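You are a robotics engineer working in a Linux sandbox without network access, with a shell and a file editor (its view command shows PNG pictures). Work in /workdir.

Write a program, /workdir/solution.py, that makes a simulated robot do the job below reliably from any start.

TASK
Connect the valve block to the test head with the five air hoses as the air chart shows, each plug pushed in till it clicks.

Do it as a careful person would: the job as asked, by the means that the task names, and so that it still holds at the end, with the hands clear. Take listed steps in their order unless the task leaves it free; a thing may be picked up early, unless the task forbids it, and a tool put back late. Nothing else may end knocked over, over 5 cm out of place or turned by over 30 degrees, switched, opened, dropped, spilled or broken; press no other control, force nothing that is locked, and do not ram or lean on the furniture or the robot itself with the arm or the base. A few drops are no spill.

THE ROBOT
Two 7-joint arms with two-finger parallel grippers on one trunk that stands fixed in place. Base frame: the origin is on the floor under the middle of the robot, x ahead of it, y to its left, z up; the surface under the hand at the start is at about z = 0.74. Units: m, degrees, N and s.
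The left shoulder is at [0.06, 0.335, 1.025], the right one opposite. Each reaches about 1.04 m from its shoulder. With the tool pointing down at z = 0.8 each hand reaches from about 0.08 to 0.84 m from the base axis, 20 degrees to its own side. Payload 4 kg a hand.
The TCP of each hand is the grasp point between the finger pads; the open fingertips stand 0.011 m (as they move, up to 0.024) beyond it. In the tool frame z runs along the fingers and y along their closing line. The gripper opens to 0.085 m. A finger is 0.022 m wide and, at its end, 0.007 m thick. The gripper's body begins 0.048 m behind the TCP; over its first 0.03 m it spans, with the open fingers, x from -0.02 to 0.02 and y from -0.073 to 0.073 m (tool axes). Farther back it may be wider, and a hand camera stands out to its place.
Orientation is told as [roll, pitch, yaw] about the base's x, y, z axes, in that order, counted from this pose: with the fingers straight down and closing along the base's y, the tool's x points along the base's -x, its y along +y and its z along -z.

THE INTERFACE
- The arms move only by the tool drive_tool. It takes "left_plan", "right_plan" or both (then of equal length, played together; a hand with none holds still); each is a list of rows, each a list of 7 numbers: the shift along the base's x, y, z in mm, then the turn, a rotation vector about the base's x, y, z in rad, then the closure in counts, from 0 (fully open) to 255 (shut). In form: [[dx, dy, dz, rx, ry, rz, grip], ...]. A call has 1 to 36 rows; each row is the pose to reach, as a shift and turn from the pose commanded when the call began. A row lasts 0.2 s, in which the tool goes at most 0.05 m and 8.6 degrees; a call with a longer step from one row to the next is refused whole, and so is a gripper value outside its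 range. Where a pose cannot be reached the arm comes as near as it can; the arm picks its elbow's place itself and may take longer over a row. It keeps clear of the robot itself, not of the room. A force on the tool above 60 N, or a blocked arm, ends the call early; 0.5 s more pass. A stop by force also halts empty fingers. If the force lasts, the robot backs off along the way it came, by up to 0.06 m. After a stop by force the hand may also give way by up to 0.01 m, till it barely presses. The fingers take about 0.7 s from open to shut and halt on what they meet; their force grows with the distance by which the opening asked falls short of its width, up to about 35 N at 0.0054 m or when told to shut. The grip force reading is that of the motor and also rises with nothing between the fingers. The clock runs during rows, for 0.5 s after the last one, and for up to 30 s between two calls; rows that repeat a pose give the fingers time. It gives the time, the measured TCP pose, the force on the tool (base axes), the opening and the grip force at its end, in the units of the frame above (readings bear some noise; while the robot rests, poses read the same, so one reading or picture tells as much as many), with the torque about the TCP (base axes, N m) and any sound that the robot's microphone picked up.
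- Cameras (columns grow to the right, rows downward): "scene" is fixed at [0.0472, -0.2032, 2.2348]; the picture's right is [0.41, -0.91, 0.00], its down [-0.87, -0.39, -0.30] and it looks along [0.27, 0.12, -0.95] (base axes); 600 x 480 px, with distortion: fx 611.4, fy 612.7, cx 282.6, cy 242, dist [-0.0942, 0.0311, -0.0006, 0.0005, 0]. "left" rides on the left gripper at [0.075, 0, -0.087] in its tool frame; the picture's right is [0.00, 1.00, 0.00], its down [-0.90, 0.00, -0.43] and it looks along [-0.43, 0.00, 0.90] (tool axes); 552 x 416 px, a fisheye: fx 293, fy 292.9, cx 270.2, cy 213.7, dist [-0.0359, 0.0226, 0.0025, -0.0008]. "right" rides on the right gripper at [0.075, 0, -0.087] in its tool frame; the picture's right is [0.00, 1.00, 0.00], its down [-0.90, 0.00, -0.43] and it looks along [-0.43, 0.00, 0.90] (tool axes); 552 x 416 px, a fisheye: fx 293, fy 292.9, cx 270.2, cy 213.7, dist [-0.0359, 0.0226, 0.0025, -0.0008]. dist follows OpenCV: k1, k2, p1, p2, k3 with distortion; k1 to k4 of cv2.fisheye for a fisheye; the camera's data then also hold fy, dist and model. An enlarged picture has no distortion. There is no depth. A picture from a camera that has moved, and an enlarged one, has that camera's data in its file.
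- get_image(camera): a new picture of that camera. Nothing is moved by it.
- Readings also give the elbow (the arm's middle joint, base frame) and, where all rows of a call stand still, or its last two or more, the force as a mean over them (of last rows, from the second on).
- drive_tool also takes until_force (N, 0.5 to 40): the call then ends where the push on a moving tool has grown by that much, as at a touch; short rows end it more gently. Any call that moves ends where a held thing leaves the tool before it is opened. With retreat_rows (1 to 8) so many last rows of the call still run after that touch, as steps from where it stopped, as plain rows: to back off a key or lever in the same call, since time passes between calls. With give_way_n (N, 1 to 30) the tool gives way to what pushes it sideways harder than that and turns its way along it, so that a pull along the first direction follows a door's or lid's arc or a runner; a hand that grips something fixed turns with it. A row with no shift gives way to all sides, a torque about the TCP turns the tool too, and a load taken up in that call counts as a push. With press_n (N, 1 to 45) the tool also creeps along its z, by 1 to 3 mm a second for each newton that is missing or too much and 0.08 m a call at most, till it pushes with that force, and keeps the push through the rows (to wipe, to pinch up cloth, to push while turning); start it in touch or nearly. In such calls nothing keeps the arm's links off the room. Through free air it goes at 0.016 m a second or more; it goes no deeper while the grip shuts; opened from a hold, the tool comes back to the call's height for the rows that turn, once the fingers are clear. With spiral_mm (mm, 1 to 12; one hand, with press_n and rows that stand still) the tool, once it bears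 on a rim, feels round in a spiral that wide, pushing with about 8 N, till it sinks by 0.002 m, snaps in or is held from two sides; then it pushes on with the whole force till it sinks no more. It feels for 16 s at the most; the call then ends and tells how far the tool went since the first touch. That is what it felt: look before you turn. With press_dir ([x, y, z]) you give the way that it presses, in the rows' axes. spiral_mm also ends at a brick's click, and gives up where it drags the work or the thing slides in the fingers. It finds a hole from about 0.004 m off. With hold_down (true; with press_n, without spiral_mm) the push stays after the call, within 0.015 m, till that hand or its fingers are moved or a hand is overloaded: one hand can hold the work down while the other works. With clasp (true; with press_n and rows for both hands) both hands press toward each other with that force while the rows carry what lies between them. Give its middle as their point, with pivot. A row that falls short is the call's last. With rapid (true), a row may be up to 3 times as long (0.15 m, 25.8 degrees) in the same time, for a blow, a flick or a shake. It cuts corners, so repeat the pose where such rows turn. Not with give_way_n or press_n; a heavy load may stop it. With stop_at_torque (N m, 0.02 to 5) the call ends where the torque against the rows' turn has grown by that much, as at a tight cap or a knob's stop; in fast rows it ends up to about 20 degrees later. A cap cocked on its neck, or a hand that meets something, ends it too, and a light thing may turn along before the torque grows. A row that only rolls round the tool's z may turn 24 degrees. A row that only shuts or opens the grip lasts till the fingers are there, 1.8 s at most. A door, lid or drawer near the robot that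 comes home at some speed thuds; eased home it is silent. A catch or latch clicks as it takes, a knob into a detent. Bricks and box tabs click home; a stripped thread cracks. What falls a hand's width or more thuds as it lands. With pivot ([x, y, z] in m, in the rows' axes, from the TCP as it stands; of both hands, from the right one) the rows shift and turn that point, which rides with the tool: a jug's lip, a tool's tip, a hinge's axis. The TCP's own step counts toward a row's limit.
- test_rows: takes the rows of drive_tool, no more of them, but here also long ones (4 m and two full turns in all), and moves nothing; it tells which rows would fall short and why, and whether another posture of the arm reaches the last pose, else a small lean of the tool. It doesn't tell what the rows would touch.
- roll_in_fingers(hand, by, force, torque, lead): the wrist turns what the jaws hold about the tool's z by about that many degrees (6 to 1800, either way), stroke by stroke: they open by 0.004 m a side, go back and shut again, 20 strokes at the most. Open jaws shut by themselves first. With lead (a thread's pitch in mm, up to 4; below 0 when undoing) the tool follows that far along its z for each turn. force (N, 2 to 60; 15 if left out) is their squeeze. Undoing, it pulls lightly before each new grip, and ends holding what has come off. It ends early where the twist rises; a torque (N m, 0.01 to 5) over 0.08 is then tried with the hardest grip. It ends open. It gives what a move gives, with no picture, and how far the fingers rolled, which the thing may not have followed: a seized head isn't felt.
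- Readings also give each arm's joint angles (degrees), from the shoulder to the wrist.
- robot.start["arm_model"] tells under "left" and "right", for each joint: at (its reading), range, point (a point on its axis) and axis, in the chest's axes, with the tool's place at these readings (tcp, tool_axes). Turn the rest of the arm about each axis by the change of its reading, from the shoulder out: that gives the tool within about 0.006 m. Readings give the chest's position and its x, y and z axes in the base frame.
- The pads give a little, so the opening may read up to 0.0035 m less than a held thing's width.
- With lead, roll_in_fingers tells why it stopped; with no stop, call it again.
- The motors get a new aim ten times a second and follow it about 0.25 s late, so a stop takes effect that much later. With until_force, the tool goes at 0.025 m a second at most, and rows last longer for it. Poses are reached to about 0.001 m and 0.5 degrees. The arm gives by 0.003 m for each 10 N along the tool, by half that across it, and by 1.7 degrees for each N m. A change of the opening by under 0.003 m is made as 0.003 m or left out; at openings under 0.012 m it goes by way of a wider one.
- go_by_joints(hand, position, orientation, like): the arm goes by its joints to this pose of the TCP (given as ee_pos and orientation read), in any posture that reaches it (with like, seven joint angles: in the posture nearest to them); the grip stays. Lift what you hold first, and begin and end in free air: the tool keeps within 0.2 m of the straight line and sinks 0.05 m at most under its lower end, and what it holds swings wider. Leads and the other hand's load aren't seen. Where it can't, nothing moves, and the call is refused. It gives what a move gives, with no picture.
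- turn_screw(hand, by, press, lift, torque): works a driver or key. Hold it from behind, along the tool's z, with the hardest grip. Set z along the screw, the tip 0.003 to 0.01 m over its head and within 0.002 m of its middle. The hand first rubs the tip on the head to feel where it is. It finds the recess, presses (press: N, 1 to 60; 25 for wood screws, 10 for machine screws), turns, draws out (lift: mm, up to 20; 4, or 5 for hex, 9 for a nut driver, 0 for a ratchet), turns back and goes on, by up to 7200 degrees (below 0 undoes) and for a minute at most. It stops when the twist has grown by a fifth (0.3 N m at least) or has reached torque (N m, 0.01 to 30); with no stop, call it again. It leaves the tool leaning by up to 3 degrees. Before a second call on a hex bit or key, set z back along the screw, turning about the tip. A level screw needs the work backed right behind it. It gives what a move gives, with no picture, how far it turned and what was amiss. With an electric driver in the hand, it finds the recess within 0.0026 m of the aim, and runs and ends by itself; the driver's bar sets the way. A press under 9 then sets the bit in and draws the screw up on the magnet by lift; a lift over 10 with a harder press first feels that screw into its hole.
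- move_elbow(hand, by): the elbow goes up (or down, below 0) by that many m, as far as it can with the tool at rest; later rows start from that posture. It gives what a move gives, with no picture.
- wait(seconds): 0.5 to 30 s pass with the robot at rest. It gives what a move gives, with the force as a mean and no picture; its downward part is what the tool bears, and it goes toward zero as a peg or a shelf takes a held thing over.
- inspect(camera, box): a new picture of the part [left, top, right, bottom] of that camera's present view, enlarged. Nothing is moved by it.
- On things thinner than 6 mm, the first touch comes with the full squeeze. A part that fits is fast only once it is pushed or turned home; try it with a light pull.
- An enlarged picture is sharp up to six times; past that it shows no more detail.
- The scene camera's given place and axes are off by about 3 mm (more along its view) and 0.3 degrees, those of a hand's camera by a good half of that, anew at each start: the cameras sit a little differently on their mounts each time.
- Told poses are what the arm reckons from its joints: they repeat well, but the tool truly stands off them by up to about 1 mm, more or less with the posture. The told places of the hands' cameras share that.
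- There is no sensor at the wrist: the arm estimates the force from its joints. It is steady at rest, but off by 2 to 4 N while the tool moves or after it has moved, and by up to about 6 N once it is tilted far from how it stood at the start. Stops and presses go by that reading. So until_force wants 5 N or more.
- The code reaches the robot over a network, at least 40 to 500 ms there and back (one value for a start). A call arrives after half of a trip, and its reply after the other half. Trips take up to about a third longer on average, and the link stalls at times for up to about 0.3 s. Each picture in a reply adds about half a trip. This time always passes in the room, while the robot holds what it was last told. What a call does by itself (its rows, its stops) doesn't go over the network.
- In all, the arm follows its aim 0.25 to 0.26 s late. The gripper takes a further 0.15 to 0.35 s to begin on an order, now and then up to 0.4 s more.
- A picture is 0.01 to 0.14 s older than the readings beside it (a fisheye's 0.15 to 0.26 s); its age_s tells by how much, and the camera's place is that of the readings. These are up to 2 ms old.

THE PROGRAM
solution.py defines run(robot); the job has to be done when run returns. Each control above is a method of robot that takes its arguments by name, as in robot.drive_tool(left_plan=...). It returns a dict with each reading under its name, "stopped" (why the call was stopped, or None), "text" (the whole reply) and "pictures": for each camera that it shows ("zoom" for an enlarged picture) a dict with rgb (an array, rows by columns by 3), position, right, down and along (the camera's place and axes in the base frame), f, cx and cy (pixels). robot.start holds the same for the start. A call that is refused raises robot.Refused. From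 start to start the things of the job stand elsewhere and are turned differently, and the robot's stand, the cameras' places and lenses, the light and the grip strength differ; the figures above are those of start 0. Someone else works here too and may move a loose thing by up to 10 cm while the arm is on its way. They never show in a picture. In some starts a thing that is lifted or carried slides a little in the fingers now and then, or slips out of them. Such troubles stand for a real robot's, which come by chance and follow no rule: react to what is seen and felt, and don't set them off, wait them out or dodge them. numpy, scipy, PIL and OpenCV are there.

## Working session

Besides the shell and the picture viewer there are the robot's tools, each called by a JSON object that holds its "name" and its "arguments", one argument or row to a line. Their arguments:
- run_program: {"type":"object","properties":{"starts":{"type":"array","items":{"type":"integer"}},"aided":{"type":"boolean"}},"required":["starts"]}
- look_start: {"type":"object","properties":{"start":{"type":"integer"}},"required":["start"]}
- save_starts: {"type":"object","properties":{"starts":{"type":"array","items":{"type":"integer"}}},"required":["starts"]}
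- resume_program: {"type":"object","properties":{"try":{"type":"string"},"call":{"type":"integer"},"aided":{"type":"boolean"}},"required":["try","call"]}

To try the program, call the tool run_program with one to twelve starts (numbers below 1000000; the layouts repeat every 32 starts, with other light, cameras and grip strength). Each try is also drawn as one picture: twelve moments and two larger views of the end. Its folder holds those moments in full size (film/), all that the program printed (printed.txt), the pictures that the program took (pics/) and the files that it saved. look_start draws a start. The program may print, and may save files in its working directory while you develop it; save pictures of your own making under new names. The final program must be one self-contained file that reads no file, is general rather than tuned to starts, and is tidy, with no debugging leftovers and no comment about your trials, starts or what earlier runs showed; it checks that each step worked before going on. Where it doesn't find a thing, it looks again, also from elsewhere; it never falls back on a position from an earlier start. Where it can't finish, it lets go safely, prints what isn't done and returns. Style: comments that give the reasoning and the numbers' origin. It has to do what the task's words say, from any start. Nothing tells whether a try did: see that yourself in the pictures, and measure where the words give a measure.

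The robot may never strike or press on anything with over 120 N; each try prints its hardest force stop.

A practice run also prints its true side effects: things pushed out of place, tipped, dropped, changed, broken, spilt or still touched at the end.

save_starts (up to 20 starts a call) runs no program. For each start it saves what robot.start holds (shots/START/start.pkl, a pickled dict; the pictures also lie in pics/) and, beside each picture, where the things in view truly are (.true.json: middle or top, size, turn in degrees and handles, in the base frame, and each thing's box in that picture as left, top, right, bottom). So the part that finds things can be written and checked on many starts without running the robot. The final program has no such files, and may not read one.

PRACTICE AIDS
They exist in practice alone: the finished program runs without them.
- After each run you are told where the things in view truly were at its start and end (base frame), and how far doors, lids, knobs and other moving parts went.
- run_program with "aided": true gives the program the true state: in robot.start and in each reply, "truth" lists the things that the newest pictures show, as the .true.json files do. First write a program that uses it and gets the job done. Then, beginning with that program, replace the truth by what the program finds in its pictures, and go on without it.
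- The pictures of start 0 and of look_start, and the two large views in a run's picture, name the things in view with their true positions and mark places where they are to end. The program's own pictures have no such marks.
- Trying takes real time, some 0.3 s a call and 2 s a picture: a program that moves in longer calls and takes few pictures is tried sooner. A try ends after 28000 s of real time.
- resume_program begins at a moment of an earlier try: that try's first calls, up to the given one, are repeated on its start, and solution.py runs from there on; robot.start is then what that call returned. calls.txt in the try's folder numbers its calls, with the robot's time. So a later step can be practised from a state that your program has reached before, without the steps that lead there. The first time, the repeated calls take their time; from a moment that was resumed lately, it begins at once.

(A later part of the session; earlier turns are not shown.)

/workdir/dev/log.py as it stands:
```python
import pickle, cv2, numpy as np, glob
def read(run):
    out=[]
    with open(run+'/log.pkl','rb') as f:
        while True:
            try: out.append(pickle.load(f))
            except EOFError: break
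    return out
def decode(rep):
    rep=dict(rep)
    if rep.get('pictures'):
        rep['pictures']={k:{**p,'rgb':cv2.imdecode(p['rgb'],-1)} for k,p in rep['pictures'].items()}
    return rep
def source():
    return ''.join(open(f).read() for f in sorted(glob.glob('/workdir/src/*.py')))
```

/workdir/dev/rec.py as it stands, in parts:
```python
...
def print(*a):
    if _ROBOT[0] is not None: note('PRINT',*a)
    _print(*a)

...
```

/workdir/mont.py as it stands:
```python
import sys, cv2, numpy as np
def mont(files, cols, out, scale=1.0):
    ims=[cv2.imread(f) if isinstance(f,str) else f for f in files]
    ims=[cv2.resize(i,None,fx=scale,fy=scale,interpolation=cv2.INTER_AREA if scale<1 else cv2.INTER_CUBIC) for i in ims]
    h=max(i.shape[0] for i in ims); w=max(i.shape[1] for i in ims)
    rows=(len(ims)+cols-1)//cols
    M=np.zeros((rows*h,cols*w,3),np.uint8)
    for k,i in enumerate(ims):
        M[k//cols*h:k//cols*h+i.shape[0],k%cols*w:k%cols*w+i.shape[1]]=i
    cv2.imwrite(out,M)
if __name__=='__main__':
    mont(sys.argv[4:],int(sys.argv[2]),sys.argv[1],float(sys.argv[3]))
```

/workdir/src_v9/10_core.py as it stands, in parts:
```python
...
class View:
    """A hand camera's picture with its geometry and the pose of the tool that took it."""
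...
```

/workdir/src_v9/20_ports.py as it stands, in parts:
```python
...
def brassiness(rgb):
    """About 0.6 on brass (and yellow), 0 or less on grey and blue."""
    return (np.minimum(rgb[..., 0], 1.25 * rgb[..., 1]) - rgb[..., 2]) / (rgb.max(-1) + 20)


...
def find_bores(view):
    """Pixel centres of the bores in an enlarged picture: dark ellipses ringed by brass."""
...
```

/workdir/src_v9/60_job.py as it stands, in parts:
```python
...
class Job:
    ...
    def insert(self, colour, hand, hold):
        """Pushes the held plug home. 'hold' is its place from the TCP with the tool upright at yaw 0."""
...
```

{"name": "run_program", "arguments": {
  "starts": [227,228,229,230,231,232,233,234,236,237,238,239],
  "aided": true
}}

```text
start 227: the program ran to its end; ended at 396 s after 159 calls; force stops 0; side effects: none; picture: runs/054_start227/film.png
truly, at the start (base frame, m): blue air hose middle [0.283, -0.124, 0.744]; blue hose plug middle [0.295, 0.16, 0.748], turned 177.0 degrees; blue hose plug middle [0.27, -0.409, 0.748], turned -3.0 degrees; red air hose middle [0.318, 0.018, 0.744]; red hose plug middle [0.306, 0.303, 0.748], turned -178.0 degrees; red hose plug middle [0.329, -0.267, 0.748], turned 2.0 degrees; green air hose middle [0.466, 0.009, 0.746]; green hose plug middle [0.463, 0.294, 0.748], turned 176.0 degrees; green hose plug middle [0.476, -0.275, 0.748], turned 2.0 degrees; yellow air hose middle [0.41, 0.051, 0.744]; yellow hose plug middle [0.429, 0.336, 0.748], turned 176.0 degrees; yellow hose plug middle [0.391, -0.233, 0.748], turned -4.0 degrees; white air hose middle [0.466, -0.124, 0.744]; white hose plug middle [0.494, 0.159, 0.748], turned 174.0 degrees; white hose plug middle [0.442, -0.408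, 0.748], turned -3.0 degrees; air chart middle [0.738, 0.245, 0.873], turned -71.0 degrees
truly, at the end (base frame, m): blue air hose middle [0.378, -0.01, 0.77]; blue hose plug middle [0.52, 0.08, 0.792], turned 90.0 degrees; blue hose plug middle [0.52, -0.108, 0.792], turned 90.0 degrees; red air hose middle [0.389, 0.004, 0.769]; red hose plug middle [0.52, 0.152, 0.792], turned 90.0 degrees; red hose plug middle [0.52, -0.144, 0.792], turned 90.0 degrees; green air hose middle [0.379, -0.086, 0.767]; green hose plug middle [0.52, 0.008, 0.792], turned 90.0 degrees; green hose plug middle [0.52, -0.18, 0.792], turned 90.0 degrees; yellow air hose middle [0.397, -0.05, 0.765]; yellow hose plug middle [0.52, 0.116, 0.792], turned 90.0 degrees; yellow hose plug middle [0.52, -0.216, 0.792], turned 90.0 degrees; white air hose middle [0.39, -0.103, 0.767]; white hose plug middle [0.52, 0.044, 0.792], turned 90.0 degrees; white hose plug middle [0.52, -0.252, 0.792], turned 89.0 degrees; air chart middle [0.738, 0.245, 0.873], turned -71.0 degrees
All five hoses are connected as the chart shows.
cpu 25.6

start 228: the program ran to its end; ended at 434 s after 176 calls; force stops 0; side effects: none; picture: runs/054_start228/film.png
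truly, at the start (base frame, m): blue air hose middle [0.372, 0.007, 0.744]; blue hose plug middle [0.375, 0.291, 0.748], turned -179.0 degrees; blue hose plug middle [0.329, -0.272, 0.748], turned -20.0 degrees; red air hose middle [0.396, -0.111, 0.744]; red hose plug middle [0.403, 0.174, 0.748], turned 178.0 degrees; red hose plug middle [0.388, -0.396, 0.748], turned -2.0 degrees; green air hose middle [0.559, -0.012, 0.744]; green hose plug middle [0.546, 0.272, 0.748], turned -177.0 degrees; green hose plug middle [0.572, -0.297, 0.748], turned 3.0 degrees; yellow air hose middle [0.621, -0.151, 0.744]; yellow hose plug middle [0.608, 0.134, 0.748], turned -177.0 degrees; yellow hose plug middle [0.634, -0.435, 0.748], turned 3.0 degrees; white air hose middle [0.455, 0.019, 0.744]; white hose plug middle [0.473, 0.304, 0.748], turned 176.0 degrees; white hose plug middle [0.437, -0.265, 0.748], turned -4.0 degrees
truly, at the end (base frame, m): blue air hose middle [0.478, -0.063, 0.767]; blue hose plug middle [0.62, 0.03, 0.792], turned 90.0 degrees; blue hose plug middle [0.62, -0.158, 0.792], turned 90.0 degrees; red air hose middle [0.488, -0.045, 0.773]; red hose plug middle [0.62, 0.102, 0.792], turned 90.0 degrees; red hose plug middle [0.62, -0.194, 0.792], turned 90.0 degrees; green air hose middle [0.479, -0.135, 0.764]; green hose plug middle [0.62, -0.042, 0.792], turned 90.0 degrees; green hose plug middle [0.62, -0.23, 0.792], turned 90.0 degrees; yellow air hose middle [0.497, -0.1, 0.764]; yellow hose plug middle [0.62, 0.066, 0.792], turned 90.0 degrees; yellow hose plug middle [0.62, -0.266, 0.792], turned 90.0 degrees; white air hose middle [0.489, -0.153, 0.771]; white hose plug middle [0.62, -0.006, 0.792], turned 90.0 degrees; white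 hose plug middle [0.62, -0.302, 0.792], turned 90.0 degrees; air chart middle [0.823, 0.208, 0.873], turned -72.0 degrees
Trying again: stopped in row 5 (right hand): the force on the tool changed by as much as was asked; the commanded pose now lies on the row's line, as far along as the tool got
All five hoses are connected as the chart shows.
cpu 22.0

start 229: the program ran to its end; ended at 377 s after 172 calls; force stops 0; side effects: none; picture: runs/054_start229/film.png
truly, at the start (base frame, m): blue air hose middle [0.275, 0.024, 0.744]; blue hose plug middle [0.298, 0.308, 0.748], turned 175.0 degrees; blue hose plug middle [0.251, -0.26, 0.748], turned -5.0 degrees; red air hose middle [0.345, -0.128, 0.744]; red hose plug middle [0.3, 0.154, 0.748], turned -171.0 degrees; red hose plug middle [0.39, -0.409, 0.748], turned 9.0 degrees; green air hose middle [0.429, 0.02, 0.745]; green hose plug middle [0.378, 0.3, 0.748], turned -171.0 degrees; green hose plug middle [0.474, -0.261, 0.748], turned 5.0 degrees; yellow air hose middle [0.445, 0.005, 0.746]; yellow hose plug middle [0.475, 0.287, 0.748], turned 180.0 degrees; yellow hose plug middle [0.387, -0.273, 0.748], turned -13.0 degrees; white air hose middle [0.435, -0.103, 0.745]; white hose plug middle [0.387, 0.169, 0.749], turned -154.0 degrees; white hose plug middle [0.426, -0.385, 0.748], turned 1.0 degrees; air chart middle [0.698, 0.331, 0.873], turned -76.0 degrees
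truly, at the end (base frame, m): blue air hose middle [0.378, -0.014, 0.767]; blue hose plug middle [0.52, 0.08, 0.792], turned 90.0 degrees; blue hose plug middle [0.52, -0.108, 0.792], turned 90.0 degrees; red air hose middle [0.388, 0.005, 0.773]; red hose plug middle [0.52, 0.152, 0.792], turned 90.0 degrees; red hose plug middle [0.52, -0.144, 0.792], turned 90.0 degrees; green air hose middle [0.383, -0.072, 0.765]; green hose plug middle [0.52, 0.008, 0.792], turned 89.0 degrees; green hose plug middle [0.52, -0.18, 0.792], turned 90.0 degrees; yellow air hose middle [0.396, -0.049, 0.769]; yellow hose plug middle [0.52, 0.116, 0.792], turned 90.0 degrees; yellow hose plug middle [0.52, -0.216, 0.792], turned 90.0 degrees; white air hose middle [0.39, -0.103, 0.768]; white hose plug middle [0.52, 0.044, 0.792], turned 91.0 degrees; white hose plug middle [0.52, -0.252, 0.792], turned 89.0 degrees; air chart middle [0.698, 0.331, 0.873], turned -76.0 degrees
All five hoses are connected as the chart shows.
cpu 39.0

start 230: the program ran to its end; ended at 469 s after 190 calls; force stops 0; side effects: none; picture: runs/054_start230/film.png
truly, at the start (base frame, m): blue air hose middle [0.343, 0.045, 0.744]; blue hose plug middle [0.375, 0.328, 0.748], turned 173.0 degrees; blue hose plug middle [0.31, -0.238, 0.748], turned -6.0 degrees; red air hose middle [0.494, -0.134, 0.748]; red hose plug middle [0.555, 0.144, 0.748], turned 170.0 degrees; red hose plug middle [0.416, -0.408, 0.748], turned -17.0 degrees; green air hose middle [0.467, -0.17, 0.745]; green hose plug middle [0.416, 0.105, 0.748], turned 176.0 degrees; green hose plug middle [0.557, -0.438, 0.748], turned 15.0 degrees; yellow air hose middle [0.497, 0.039, 0.744]; yellow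 hose plug middle [0.452, 0.321, 0.748], turned -170.0 degrees; yellow hose plug middle [0.544, -0.242, 0.748], turned 7.0 degrees; white air hose middle [0.489, -0.074, 0.745]; white hose plug middle [0.483, 0.21, 0.748], turned 175.0 degrees; white hose plug middle [0.488, -0.358, 0.748], turned -6.0 degrees
truly, at the end (base frame, m): blue air hose middle [0.428, -0.012, 0.77]; blue hose plug middle [0.57, 0.08, 0.792], turned 90.0 degrees; blue hose plug middle [0.57, -0.108, 0.792], turned 90.0 degrees; red air hose middle [0.441, -0.002, 0.764]; red hose plug middle [0.57, 0.152, 0.792], turned 90.0 degrees; red hose plug middle [0.57, -0.144, 0.792], turned 90.0 degrees; green air hose middle [0.429, -0.079, 0.765]; green hose plug middle [0.57, 0.008, 0.792], turned 90.0 degrees; green hose plug middle [0.57, -0.18, 0.792], turned 90.0 degrees; yellow air hose middle [0.448, -0.062, 0.768]; yellow hose plug middle [0.57, 0.116, 0.792], turned 90.0 degrees; yellow hose plug middle [0.57, -0.216, 0.792], turned 90.0 degrees; white air hose middle [0.44, -0.091, 0.771]; white hose plug middle [0.57, 0.044, 0.792], turned 90.0 degrees; white hose plug middle [0.57, -0.252, 0.792], turned 90.0 degrees; air chart middle [0.827, 0.226, 0.873], turned -93.0 degrees
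All five hoses are connected as the chart shows.
cpu 46.4

start 231: the program ran to its end; ended at 556 s after 247 calls; force stops 0; side effects: none; picture: runs/054_start231/film.png
truly, at the start (base frame, m): blue air hose middle [0.366, 0.025, 0.744]; blue hose plug middle [0.361, 0.31, 0.748], turned -179.0 degrees; blue hose plug middle [0.371, -0.26, 0.748], turned 1.0 degrees; red air hose middle [0.413, 0.044, 0.744]; red hose plug middle [0.405, 0.329, 0.748], turned -178.0 degrees; red hose plug middle [0.421, -0.241, 0.748], turned 2.0 degrees; green air hose middle [0.577, 0.126, 0.744]; green hose plug middle [0.551, 0.41, 0.748], turned -175.0 degrees; green hose plug middle [0.601, -0.158, 0.748], turned 5.0 degrees; yellow air hose middle [0.538, -0.07, 0.745]; yellow hose plug middle [0.614, 0.205, 0.748], turned 162.0 degrees; yellow hose plug middle [0.484, -0.349, 0.748], turned -5.0 degrees; white air hose middle [0.507, 0.066, 0.745]; white hose plug middle [0.476, 0.347, 0.748], turned -177.0 degrees; white hose plug middle [0.6, -0.199, 0.748], turned 32.0 degrees
truly, at the end (base frame, m): blue air hose middle [0.478, 0.037, 0.771]; blue hose plug middle [0.62, 0.13, 0.792], turned 90.0 degrees; blue hose plug middle [0.62, -0.058, 0.792], turned 90.0 degrees; red air hose middle [0.489, 0.055, 0.77]; red hose plug middle [0.62, 0.202, 0.792], turned 90.0 degrees; red hose plug middle [0.62, -0.094, 0.792], turned 90.0 degrees; green air hose middle [0.494, -0.021, 0.767]; green hose plug middle [0.62, 0.058, 0.792], turned 89.0 degrees; green hose plug middle [0.62, -0.13, 0.792], turned 91.0 degrees; yellow air hose middle [0.494, 0.0, 0.772]; yellow hose plug middle [0.62, 0.166, 0.792], turned 90.0 degrees;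 yellow hose plug middle [0.62, -0.166, 0.792], turned 89.0 degrees; white air hose middle [0.491, -0.054, 0.769]; white hose plug middle [0.62, 0.094, 0.792], turned -90.0 degrees; white hose plug middle [0.62, -0.202, 0.792], turned -90.0 degrees; air chart middle [0.833, 0.234, 0.873], turned -88.0 degrees
Trying again: the left fingers shut on 8.0 mm
All five hoses are connected as the chart shows.
cpu 78.6

start 232: the program ran to its end; ended at 364 s after 170 calls; force stops 0; side effects: none; picture: runs/054_start232/film.png
truly, at the start (base frame, m): blue air hose middle [0.348, -0.012, 0.745]; blue hose plug middle [0.372, 0.272, 0.748], turned 175.0 degrees; blue hose plug middle [0.315, -0.295, 0.748], turned -7.0 degrees; red air hose middle [0.335, -0.088, 0.744]; red hose plug middle [0.317, 0.196, 0.748], turned -178.0 degrees; red hose plug middle [0.351, -0.372, 0.748], turned -2.0 degrees; green air hose middle [0.48, -0.032, 0.744]; green hose plug middle [0.535, 0.248, 0.748], turned 169.0 degrees; green hose plug middle [0.425, -0.312, 0.748], turned -11.0 degrees; yellow air hose middle [0.559, -0.03, 0.744]; yellow hose plug middle [0.59, 0.253, 0.748], turned 174.0 degrees; yellow hose plug middle [0.527, -0.314, 0.748], turned -6.0 degrees; white air hose middle [0.485, -0.15, 0.744]; white hose plug middle [0.548, 0.128, 0.748], turned 167.0 degrees; white hose plug middle [0.421, -0.427, 0.748], turned -13.0 degrees
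truly, at the end (base frame, m): blue air hose middle [0.429, -0.062, 0.767]; blue hose plug middle [0.57, 0.03, 0.792], turned 90.0 degrees; blue hose plug middle [0.57, -0.158, 0.792], turned 90.0 degrees; red air hose middle [0.438, -0.045, 0.772]; red hose plug middle [0.57, 0.102, 0.792], turned 90.0 degrees; red hose plug middle [0.57, -0.194, 0.792], turned 90.0 degrees; green air hose middle [0.429, -0.137, 0.766]; green hose plug middle [0.57, -0.042, 0.792], turned 90.0 degrees; green hose plug middle [0.57, -0.23, 0.792], turned 90.0 degrees; yellow air hose middle [0.447, -0.1, 0.765]; yellow hose plug middle [0.57, 0.066, 0.792], turned 90.0 degrees; yellow hose plug middle [0.57, -0.266, 0.792], turned 90.0 degrees; white air hose middle [0.44, -0.152, 0.765]; white hose plug middle [0.57, -0.006, 0.792], turned 90.0 degrees; white hose plug middle [0.57, -0.302, 0.792], turned 90.0 degrees
All five hoses are connected as the chart shows.
cpu 27.4

start 233: the program ran to its end; ended at 330 s after 155 calls; force stops 0; side effects: none; picture: runs/054_start233/film.png
truly, at the start (base frame, m): blue air hose middle [0.314, 0.077, 0.746]; blue hose plug middle [0.352, 0.355, 0.748], turned -175.0 degrees; blue hose plug middle [0.235, -0.195, 0.748], turned -14.0 degrees; red air hose middle [0.287, 0.019, 0.744]; red hose plug middle [0.283, 0.302, 0.748], turned 172.0 degrees; red hose plug middle [0.293, -0.264, 0.748], turned -6.0 degrees; green air hose middle [0.426, -0.066, 0.744]; green hose plug middle [0.456, 0.215, 0.748], turned -177.0 degrees; green hose plug middle [0.388, -0.347, 0.748], turned 0.0 degrees; yellow air hose middle [0.5, 0.013, 0.744]; yellow hose plug middle [0.518, 0.297, 0.748], turned 176.0 degrees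; yellow hose plug middle [0.482, -0.272, 0.748], turned -4.0 degrees; white air hose middle [0.399, 0.01, 0.745]; white hose plug middle [0.385, 0.294, 0.748], turned 176.0 degrees; white hose plug middle [0.446, -0.27, 0.748], turned 12.0 degrees; air chart middle [0.78, 0.333, 0.873], turned -103.0 degrees
truly, at the end (base frame, m): blue air hose middle [0.379, 0.037, 0.767]; blue hose plug middle [0.52, 0.13, 0.792], turned 90.0 degrees; blue hose plug middle [0.52, -0.058, 0.792], turned 90.0 degrees; red air hose middle [0.388, 0.055, 0.773]; red hose plug middle [0.52, 0.202, 0.792], turned 90.0 degrees; red hose plug middle [0.52, -0.094, 0.792], turned 90.0 degrees; green air hose middle [0.378, -0.036, 0.766]; green hose plug middle [0.52, 0.058, 0.792], turned 90.0 degrees; green hose plug middle [0.52, -0.13, 0.791], turned 90.0 degrees; yellow air hose middle [0.397, -0.001, 0.765]; yellow hose plug middle [0.52, 0.166, 0.792], turned 90.0 degrees; yellow hose plug middle [0.52, -0.166, 0.792], turned 90.0 degrees; white air hose middle [0.39, -0.054, 0.765]; white hose plug middle [0.52, 0.094, 0.792], turned 90.0 degrees; white hose plug middle [0.52, -0.202, 0.792], turned 90.0 degrees
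All five hoses are connected as the chart shows.
cpu 16.7

start 234: the program ran to its end; ended at 417 s after 194 calls; force stops 0; side effects: none; picture: runs/054_start234/film.png
truly, at the start (base frame, m): blue air hose middle [0.318, 0.041, 0.744]; blue hose plug middle [0.315, 0.326, 0.748], turned -180.0 degrees; blue hose plug middle [0.32, -0.244, 0.748], turned 0.0 degrees; red air hose middle [0.398, 0.107, 0.744]; red hose plug middle [0.426, 0.391, 0.748], turned 174.0 degrees; red hose plug middle [0.37, -0.177, 0.748], turned -6.0 degrees; green air hose middle [0.503, -0.102, 0.746]; green hose plug middle [0.563, 0.176, 0.748], turned 163.0 degrees; green hose plug middle [0.473, -0.384, 0.748], turned -4.0 degrees; yellow air hose middle [0.532, 0.109, 0.744]; yellow hose plug middle [0.525, 0.394, 0.748], turned -179.0 degrees; yellow hose plug middle [0.539, -0.176, 0.748], turned 1.0 degrees; white air hose middle [0.512, 0.038, 0.744]; white hose plug middle [0.51, 0.323, 0.748], turned 177.0 degrees; white hose plug middle [0.513, -0.246, 0.748], turned -1.0 degrees
truly, at the end (base frame, m): blue air hose middle [0.43, 0.014, 0.768]; blue hose plug middle [0.57, 0.13, 0.792], turned 90.0 degrees; blue hose plug middle [0.57, -0.058, 0.792], turned 90.0 degrees; red air hose middle [0.445, 0.032, 0.766]; red hose plug middle [0.57, 0.202, 0.792], turned 90.0 degrees; red hose plug middle [0.57, -0.094, 0.792], turned 90.0 degrees; green air hose middle [0.436, -0.013, 0.769]; green hose plug middle [0.57, 0.058, 0.792], turned 89.0 degrees; green hose plug middle [0.57, -0.13, 0.792], turned 90.0 degrees; yellow air hose middle [0.448, 0.004, 0.765]; yellow hose plug middle [0.57, 0.166, 0.792], turned 90.0 degrees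; yellow hose plug middle [0.57, -0.166, 0.792], turned 90.0 degrees; white air hose middle [0.446, -0.03, 0.766]; white hose plug middle [0.57, 0.094, 0.792], turned 90.0 degrees; white hose plug middle [0.57, -0.202, 0.792], turned 89.0 degrees; air chart middle [0.818, 0.278, 0.873], turned -101.0 degrees
All five hoses are connected as the chart shows.
cpu 39.2

start 236: the program ran to its end; ended at 532 s after 599 calls; force stops 0; side effects: none; picture: runs/054_start236/film.png
truly, at the start (base frame, m): blue air hose middle [0.262, -0.111, 0.745]; blue hose plug middle [0.314, 0.167, 0.749], turned 162.0 degrees; blue hose plug middle [0.255, -0.395, 0.748], turned 1.0 degrees; red air hose middle [0.293, -0.032, 0.744]; red hose plug middle [0.282, 0.253, 0.748], turned -180.0 degrees; red hose plug middle [0.294, -0.316, 0.748], turned -1.0 degrees; green air hose middle [0.44, -0.118, 0.744]; green hose plug middle [0.47, 0.166, 0.748], turned 174.0 degrees; green hose plug middle [0.41, -0.401, 0.748], turned -6.0 degrees; yellow air hose middle [0.36, 0.023, 0.744]; yellow hose plug middle [0.328, 0.306, 0.748], turned -174.0 degrees; yellow hose plug middle [0.392, -0.261, 0.748], turned 6.0 degrees; white air hose middle [0.507, 0.027, 0.744]; white hose plug middle [0.555, 0.308, 0.748], turned 170.0 degrees; white hose plug middle [0.46, -0.254, 0.748], turned -10.0 degrees; air chart middle [0.726, 0.314, 0.873], turned -88.0 degrees
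truly, at the end (base frame, m): blue air hose middle [0.262, -0.111, 0.745]; blue hose plug middle [0.314, 0.167, 0.749], turned 162.0 degrees; blue hose plug middle [0.255, -0.395, 0.748], turned 1.0 degrees; red air hose middle [0.293, -0.032, 0.744]; red hose plug middle [0.282, 0.253, 0.748], turned -180.0 degrees; red hose plug middle [0.294, -0.316, 0.748], turned -1.0 degrees; green air hose middle [0.44, -0.118, 0.744]; green hose plug middle [0.47, 0.166, 0.748], turned 174.0 degrees; green hose plug middle [0.41, -0.401, 0.748], turned -6.0 degrees; yellow air hose middle [0.36, 0.023, 0.744]; yellow hose plug middle [0.328, 0.306, 0.748], turned -174.0 degrees; yellow hose plug middle [0.392, -0.261, 0.748], turned 6.0 degrees; white air hose middle [0.507, 0.027, 0.744]; white hose plug middle [0.555, 0.308, 0.748], turned 170.0 degrees; white hose plug middle [0.46, -0.254, 0.748], turned -10.0 degrees; air chart middle [0.726, 0.314, 0.873], turned -88.0 degrees
Trying again: the ports could not be measured
Trying again: the ports could not be measured
Trying again: the ports could not be measured
Trying again: the ports could not be measured
Trying again: the ports could not be measured
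Trying again: the ports could not be measured
Trying again: the ports could not be measured
Trying again: the ports could not be measured
Trying again: the ports could not be measured
Trying again: the ports could not be measured
Trying again: the ports could not be measured
Trying again: the ports could not be measured
Trying again: the ports could not be measured
Trying again: the ports could not be measured
Trying again: the ports could not be measured
Trying again: the ports could not be measured
Trying again: the ports could not be measured
Trying again: the ports could not be measured
Trying again: the ports could not be measured
Trying again: the ports could not be measured
Trying again: the ports could not be measured
Trying again: the ports could not be measured
Trying again: the ports could not be measured
Trying again: the ports could not be measured
Trying again: the ports could not be measured
Trying again: the ports could not be measured
Trying again: the ports could not be measured
Trying again: the ports could not be measured
Trying again: the ports could not be measured
Trying again: the ports could not be measured
Trying again: the ports could not be measured
Trying again: the ports could not be measured
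Trying again: the ports could not be measured
Trying again: the ports could not be measured
Trying again: the ports could not be measured
Trying again: the ports could not be measured
Trying again: the ports could not be measured
Trying again: the ports could not be measured
Trying again: the ports could not be measured
Trying again: the ports could not be measured
Not done: the ports and the chart could not be made out; no hose is connected.
cpu 43.1

start 237: the program ran to its end; ended at 400 s after 157 calls; force stops 0; side effects: none; picture: runs/054_start237/film.png
truly, at the start (base frame, m): blue air hose middle [0.264, 0.011, 0.744]; blue hose plug middle [0.279, 0.296, 0.748], turned 177.0 degrees; blue hose plug middle [0.248, -0.273, 0.748], turned -3.0 degrees; red air hose middle [0.313, -0.086, 0.744]; red hose plug middle [0.312, 0.199, 0.748], turned 180.0 degrees; red hose plug middle [0.313, -0.371, 0.748], turned 0.0 degrees; green air hose middle [0.432, -0.151, 0.746]; green hose plug middle [0.326, 0.104, 0.75], turned -140.0 degrees; green hose plug middle [0.452, -0.431, 0.748], turned -2.0 degrees; yellow air hose middle [0.477, 0.047, 0.744]; yellow hose plug middle [0.474, 0.332, 0.748], turned -176.0 degrees; yellow hose plug middle [0.47, -0.238, 0.748], turned 0.0 degrees; white air hose middle [0.403, 0.028, 0.744]; white hose plug middle [0.387, 0.313, 0.748], turned -177.0 degrees; white hose plug middle [0.419, -0.257, 0.748], turned 3.0 degrees; air chart middle [0.726, 0.296, 0.873], turned -84.0 degrees
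truly, at the end (base frame, m): blue air hose middle [0.378, -0.01, 0.769]; blue hose plug middle [0.52, 0.08, 0.792], turned 90.0 degrees; blue hose plug middle [0.52, -0.108, 0.792], turned 90.0 degrees; red air hose middle [0.389, 0.004, 0.769]; red hose plug middle [0.52, 0.152, 0.792], turned 90.0 degrees; red hose plug middle [0.52, -0.144, 0.792], turned 90.0 degrees; green air hose middle [0.379, -0.086, 0.766]; green hose plug middle [0.52, 0.008, 0.792], turned 90.0 degrees; green hose plug middle [0.52, -0.18, 0.792], turned 90.0 degrees; yellow air hose middle [0.397, -0.05, 0.765]; yellow hose plug middle [0.52, 0.116, 0.792], turned 90.0 degrees; yellow hose plug middle [0.52, -0.216, 0.792], turned 90.0 degrees; white air hose middle [0.39, -0.102, 0.765]; white hose plug middle [0.52, 0.044, 0.792], turned 90.0 degrees; white hose plug middle [0.52, -0.252, 0.792], turned 90.0 degrees; air chart middle [0.726, 0.296, 0.873], turned -84.0 degrees
All five hoses are connected as the chart shows.
cpu 23.3

start 238: the program ran to its end; ended at 316 s after 161 calls; force stops 0; side effects: none; picture: runs/054_start238/film.png
truly, at the start (base frame, m): blue air hose middle [0.435, 0.092, 0.746]; blue hose plug middle [0.476, 0.373, 0.748], turned 173.0 degrees; blue hose plug middle [0.353, -0.179, 0.748], turned -24.0 degrees; red air hose middle [0.389, 0.01, 0.744]; red hose plug middle [0.378, 0.294, 0.748], turned 176.0 degrees; red hose plug middle [0.418, -0.272, 0.748], turned 1.0 degrees; green air hose middle [0.535, 0.097, 0.744]; green hose plug middle [0.601, 0.374, 0.748], turned 167.0 degrees; green hose plug middle [0.47, -0.181, 0.748], turned -13.0 degrees; yellow air hose middle [0.606, -0.069, 0.744]; yellow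 hose plug middle [0.607, 0.216, 0.748], turned 180.0 degrees; yellow hose plug middle [0.606, -0.354, 0.748], turned 0.0 degrees; white air hose middle [0.576, 0.007, 0.744]; white hose plug middle [0.601, 0.291, 0.748], turned 174.0 degrees; white hose plug middle [0.55, -0.276, 0.748], turned -5.0 degrees; air chart middle [0.849, 0.231, 0.873], turned -97.0 degrees
truly, at the end (base frame, m): blue air hose middle [0.478, 0.038, 0.768]; blue hose plug middle [0.62, 0.13, 0.792], turned 90.0 degrees; blue hose plug middle [0.62, -0.058, 0.792], turned 90.0 degrees; red air hose middle [0.488, 0.056, 0.774]; red hose plug middle [0.62, 0.202, 0.792], turned 90.0 degrees; red hose plug middle [0.62, -0.094, 0.792], turned 90.0 degrees; green air hose middle [0.479, -0.036, 0.767]; green hose plug middle [0.62, 0.058, 0.792], turned 90.0 degrees; green hose plug middle [0.62, -0.13, 0.792], turned 90.0 degrees; yellow air hose middle [0.496, 0.0, 0.768]; yellow hose plug middle [0.62, 0.166, 0.792], turned 90.0 degrees; yellow hose plug middle [0.62, -0.166, 0.792], turned 90.0 degrees; white air hose middle [0.491, -0.053, 0.764]; white hose plug middle [0.62, 0.094, 0.792], turned 90.0 degrees; white hose plug middle [0.62, -0.202, 0.792], turned 90.0 degrees; air chart middle [0.849, 0.231, 0.873], turned -97.0 degrees
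All five hoses are connected as the chart shows.
cpu 21.5

start 239: the program ran to its end; ended at 642 s after 278 calls; force stops 0; side effects: none; picture: runs/054_start239/film.png
truly, at the start (base frame, m): blue air hose middle [0.327, 0.012, 0.746]; blue hose plug middle [0.361, 0.294, 0.748], turned 173.0 degrees; blue hose plug middle [0.264, -0.264, 0.748], turned -22.0 degrees; red air hose middle [0.305, -0.068, 0.744]; red hose plug middle [0.31, 0.216, 0.748], turned 176.0 degrees; red hose plug middle [0.313, -0.352, 0.748], turned -3.0 degrees; green air hose middle [0.472, 0.067, 0.744]; green hose plug middle [0.447, 0.35, 0.748], turned -177.0 degrees; green hose plug middle [0.476, -0.217, 0.748], turned -7.0 degrees; yellow air hose middle [0.456, -0.076, 0.746]; yellow hose plug middle [0.525, 0.2, 0.748], turned 168.0 degrees; yellow hose plug middle [0.388, -0.353, 0.748], turned -11.0 degrees; white air hose middle [0.499, -0.056, 0.745]; white hose plug middle [0.442, 0.222, 0.748], turned 17.0 degrees; white hose plug middle [0.548, -0.336, 0.749], turned -167.0 degrees; air chart middle [0.688, 0.335, 0.873], turned -72.0 degrees
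truly, at the end (base frame, m): blue air hose middle [0.381, -0.033, 0.766]; blue hose plug middle [0.52, 0.08, 0.792], turned 90.0 degrees; blue hose plug middle [0.52, -0.108, 0.792], turned 90.0 degrees; red air hose middle [0.395, -0.024, 0.772]; red hose plug middle [0.52, 0.152, 0.792], turned 91.0 degrees; red hose plug middle [0.52, -0.144, 0.792], turned 91.0 degrees; green air hose middle [0.398, -0.052, 0.766]; green hose plug middle [0.52, 0.009, 0.792], turned 88.0 degrees; green hose plug middle [0.52, -0.18, 0.792], turned 89.0 degrees; yellow air hose middle [0.396, -0.048, 0.766]; yellow hose plug middle [0.52, 0.116, 0.792], turned 90.0 degrees; yellow hose plug middle [0.52, -0.215, 0.792], turned 89.0 degrees; white air hose middle [0.397, -0.076, 0.774]; white hose plug middle [0.52, 0.044, 0.792], turned -91.0 degrees; white hose plug middle [0.52, -0.252, 0.792], turned -90.0 degrees; air chart middle [0.688, 0.335, 0.873], turned -72.0 degrees
Trying again: the red plug has shifted too far in the left hand
Trying again: the right fingers shut on 18.8 mm
All five hoses are connected as the chart shows.
cpu 51.5
```

```bash
cd /workdir && cat src/20_ports.py; python dev/show.py runs/054_start236 1 18 | cut -c1-140
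```

```text
# ======================================================================== ports

class Row:
    """Five ports side by side; index 0 is the leftmost. 'inward' is the way a plug goes in."""

    def __init__(self, middle, yaw):
        self.middle, self.yaw = np.array(middle, float), float(yaw)
        self.inward = heading(yaw)
        self.leftward = heading(yaw + np.pi / 2)
        self.ports = self.middle + np.outer(2 - np.arange(5), self.leftward) * PORT_PITCH
        self.boxes = []                                 # the fixture's bulk, once its kind is known

    def local(self, points):
        """Points as (inward, leftward, up) from the middle port's mouth."""
        return (np.asarray(points) - self.middle) @ np.array([self.inward, self.leftward, UP]).T


def brassiness(rgb):
    """About 0.6 on brass (and yellow), 0 or less on grey and blue."""
    return (np.minimum(rgb[..., 0], 1.25 * rgb[..., 1]) - rgb[..., 2]) / (rgb.max(-1) + 20)


def find_rows(view):
    """Rough rows of five brass couplers in a wide picture, as (score, Row), best first."""
    step = 0.003
    x, y = np.meshgrid(np.arange(0.35, 0.9, step), np.arange(-0.6, 0.6, step), indexing="ij")
    # Seen from above and in front, a coupler's blob lies about 8 mm behind its mouth.
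    points = np.stack([x + 0.008, y, np.full_like(x, BENCH_Z + PORT_HEIGHT)], -1)
    brass = cv2.blur(view.sample(points, np.maximum(brassiness(view.rgb), 0)), (3, 5))
    best, best_yaw = np.zeros_like(brass), np.zeros_like(brass)
    for yaw in np.radians(np.arange(-20, 21, 2.5)):
        def shifted(k):
            return ndimage.shift(brass, k * PORT_PITCH / step * heading(yaw + np.pi / 2)[:2], order=1)
        # All five teeth of the comb must be brass and the gaps between them not.
        score = np.min([shifted(k) for k in range(-2, 3)], 0) - np.mean([shifted(k + 0.5) for k in range(-2, 2)], 0)
        best_yaw[score > best] = yaw
        best = np.maximum(best, score)
    peaks = np.argwhere((best == ndimage.maximum_filter(best, 41)) & (best > 0.08))
    found = [(best[i, j], Row([x[i, j], y[i, j], BENCH_Z + PORT_HEIGHT], best_yaw[i, j])) for i, j in peaks]
    return sorted(found, key=lambda f: -f[0])


def find_bores(view):
    """Pixel centres of the bores in an enlarged picture: dark ellipses ringed by brass."""
    rgb = cv2.GaussianBlur(view.rgb, (0, 0), 0.8)
    brass = brassiness(rgb) > 0.25
    solid = ndimage.binary_fill_holes(brass)
    labels, _ = ndimage.label(solid & ~brass)
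    bores = []
    for number, box in enumerate(ndimage.find_objects(labels), 1):
        # The bore's inner wall may shine like brass, so take the hull of its steel lip.
        hull = cv2.convexHull(np.argwhere(labels[box] == number)[:, ::-1].astype(np.int32))
        moments = cv2.moments(hull)
        if moments["m00"] < 40:
            continue
        inside = cv2.fillConvexPoly(np.zeros(labels[box].shape, np.uint8), hull, 1) > 0
        middle = np.array([moments["m10"], moments["m01"]]) / moments["m00"] + [box[1].start, box[0].start]
        if np.percentile(rgb[box][inside].mean(-1), 40) < 0.6 * np.median(rgb[brass].mean(-1)):
            bores.append(middle)
    return np.array(bores).reshape(-1, 2)


def fit_row(row, views):
    """The row that fits the bores seen in close views; None if they don't form one."""
    seen = [(view, bores) for view in views for bores in [find_bores(view)] if len(bores) >= 3]
    if len(seen) < 2:
        return None

    def misses(p):
        ports = Row(p[:3], p[3]).ports
        gaps = [view.project(ports)[:, None] - bores for view, bores in seen]
        return np.concatenate([g[np.arange(5), np.linalg.norm(g, axis=2).argmin(1)] for g in gaps])

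    p = np.r_[row.middle, row.yaw]
    for softness in (10.0, 1.0):
        p = optimize.least_squares(lambda q: misses(q).ravel(), p, loss="cauchy", f_scale=softness,
                                   x_scale=[0.001, 0.001, 0.001, 0.01]).x
    hit = (np.linalg.norm(misses(p), axis=1) < 2.5).reshape(-1, 5)
    return Row(p[:3], p[3]) if hit.any(0).all() and (hit.sum(1) >= 3).sum() >= 2 else None
1 drive_tool {'left_plan': 4, 'right_plan': 4}  1.5     {"left joints allow a turn about the tool's z of": [40.0, -320.0], "right joints all
      l [0.4404, 0.1097, 1.0998] [-0.1, -14.9, 0.0] F [-0.8, -0.9, 0.7] w 0.0851 
      r [0.4402, -0.2308, 1.1003] [-0.3, -15.1, 0.1] F [-0.6, -1.1, -1.1] w 0.0851 
2 get_image {'camera': 'left'} 
3 get_image {'camera': 'right'} 
4 drive_tool {'left_plan': 7, 'right_plan': 7}  5.2     {"left joints allow a turn about the tool's z of": [110.0, -360.0], "right joints al
      l [0.4795, 0.0783, 0.8895] [0.1, -34.9, -0.1] F [-2.4, -0.1, 1.1] w 0.0851 
      r [0.4798, -0.1794, 0.8899] [0.4, -34.9, 0.0] F [0.4, -1.3, -2.4] w 0.0851 
5 inspect {'camera': 'left', 'box': [129, 133, 409, 253]} 
6 inspect {'camera': 'right', 'box': [125, 131, 405, 251]} 
7 drive_tool {'left_plan': 5, 'right_plan': 5}  7.7     {"left joints allow a turn about the tool's z of": [80.0, -360.0], "right joints all
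      l [0.5004, 0.0778, 0.8753] [0.2, -10.1, 0.0] F [0.2, -0.6, 0.1] w 0.0851 
      r [0.4996, -0.18, 0.8745] [0.0, -9.9, 0.1] F [0.2, -0.4, -0.1] w 0.0851 
8 inspect {'camera': 'left', 'box': [129, 184, 409, 304]} 
9 inspect {'camera': 'right', 'box': [126, 186, 406, 306]} 
10 drive_tool {'left_plan': 4, 'right_plan': 4}  9.9     {"left joints allow a turn about the tool's z of": [100.0, -360.0], "right joints a
      l [0.4596, 0.0978, 0.883] [0.0, -30.0, 0.0] F [-1.2, -1.5, 1.5] w 0.0851 
      r [0.4602, -0.1601, 0.8826] [0.1, -29.9, -0.3] F [-0.9, -0.9, -0.5] w 0.0851 
11 inspect {'camera': 'left', 'box': [104, 167, 384, 287]} 
12 inspect {'camera': 'right', 'box': [101, 167, 381, 287]} 
13 drive_tool {'left_plan': 3, 'right_plan': 3}  12.0     {"left joints allow a turn about the tool's z of": [80.0, -360.0], "right joints a
      l [0.4898, 0.0587, 0.8915] [0.0, -20.2, 0.1] F [-1.7, 1.2, 1.4] w 0.0851 
      r [0.4903, -0.1999, 0.8919] [0.1, -20.4, -0.2] F [0.3, -1.3, -1.0] w 0.0851 
14 inspect {'camera': 'left', 'box': [156, 157, 436, 277]} 
15 drive_tool {'left_plan': 2, 'right_plan': 2}  14.3     {"left joints allow a turn about the tool's z of": [80.0, -360.0], "right joints a
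      l [0.4902, 0.0584, 0.8914] [0.0, -20.3, 0.1] F [-0.6, -0.1, 0.1] w 0.0244 
      r [0.4901, -0.1997, 0.8921] [0.0, -20.4, -0.2] F [0.4, -1.3, -1.0] w 0.0237 
16 drive_tool {'left_plan': 7, 'right_plan': 7}  16.4     {"left joints allow a turn about the tool's z of": [40.0, -320.0], "right joints a
      l [0.4396, 0.1101, 1.1003] [0.0, -15.1, -0.3] F [-1.2, -1.8, 0.4] w 0.0244 
      r [0.44, -0.2297, 1.0993] [0.1, -14.9, 0.2] F [-2.2, -1.0, -1.2] w 0.0239 
17 get_image {'camera': 'left'} 
```

```bash
cd /workdir && cat > t44.py <<'EOF'
import sys; sys.path.insert(0,'dev')
from replay import *
L=read('runs/'+sys.argv[1]); ims=[]
for i in map(int,sys.argv[2:]):
    n,kw,r,_=L[i]; v=View(list(decode(r)['pictures'].values())[0])
    b=find_bores(v); rgb=cv2.GaussianBlur(v.rgb,(0,0),0.8); br=brassiness(rgb)
    print(i,kw['camera'],v.rgb.shape,len(b),np.median(v.rgb,(0,1)),np.percentile(br,[50,90,95,99]))
    im=v.rgb[...,::-1].astype(np.uint8).copy()
    for p in b: cv2.circle(im,tuple(np.rint(p).astype(int).tolist()),2,(0,0,255),-1)
    ims.append(np.hstack([im,cv2.cvtColor(((br>0.25)*255).astype(np.uint8),cv2.COLOR_GRAY2BGR)]))
cv2.imwrite('view/m.png',np.vstack(ims))
EOF
python t44.py 054_start236 5 8 11 14 6
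```

```text
5 left (552, 552, 3) 0 [ 92. 113. 122.] [-0.186 -0.12  -0.093  0.285]
8 left (552, 552, 3) 0 [ 79.  98. 104.] [-0.19  -0.132 -0.097  0.3  ]
11 left (552, 552, 3) 0 [ 90. 112. 120.] [-0.188 -0.124 -0.096  0.279]
14 left (552, 552, 3) 0 [ 88. 108. 116.] [-0.19  -0.125 -0.096  0.295]
6 right (552, 552, 3) 5 [ 85. 101. 113.] [-0.185 -0.128 -0.101  0.294]
```

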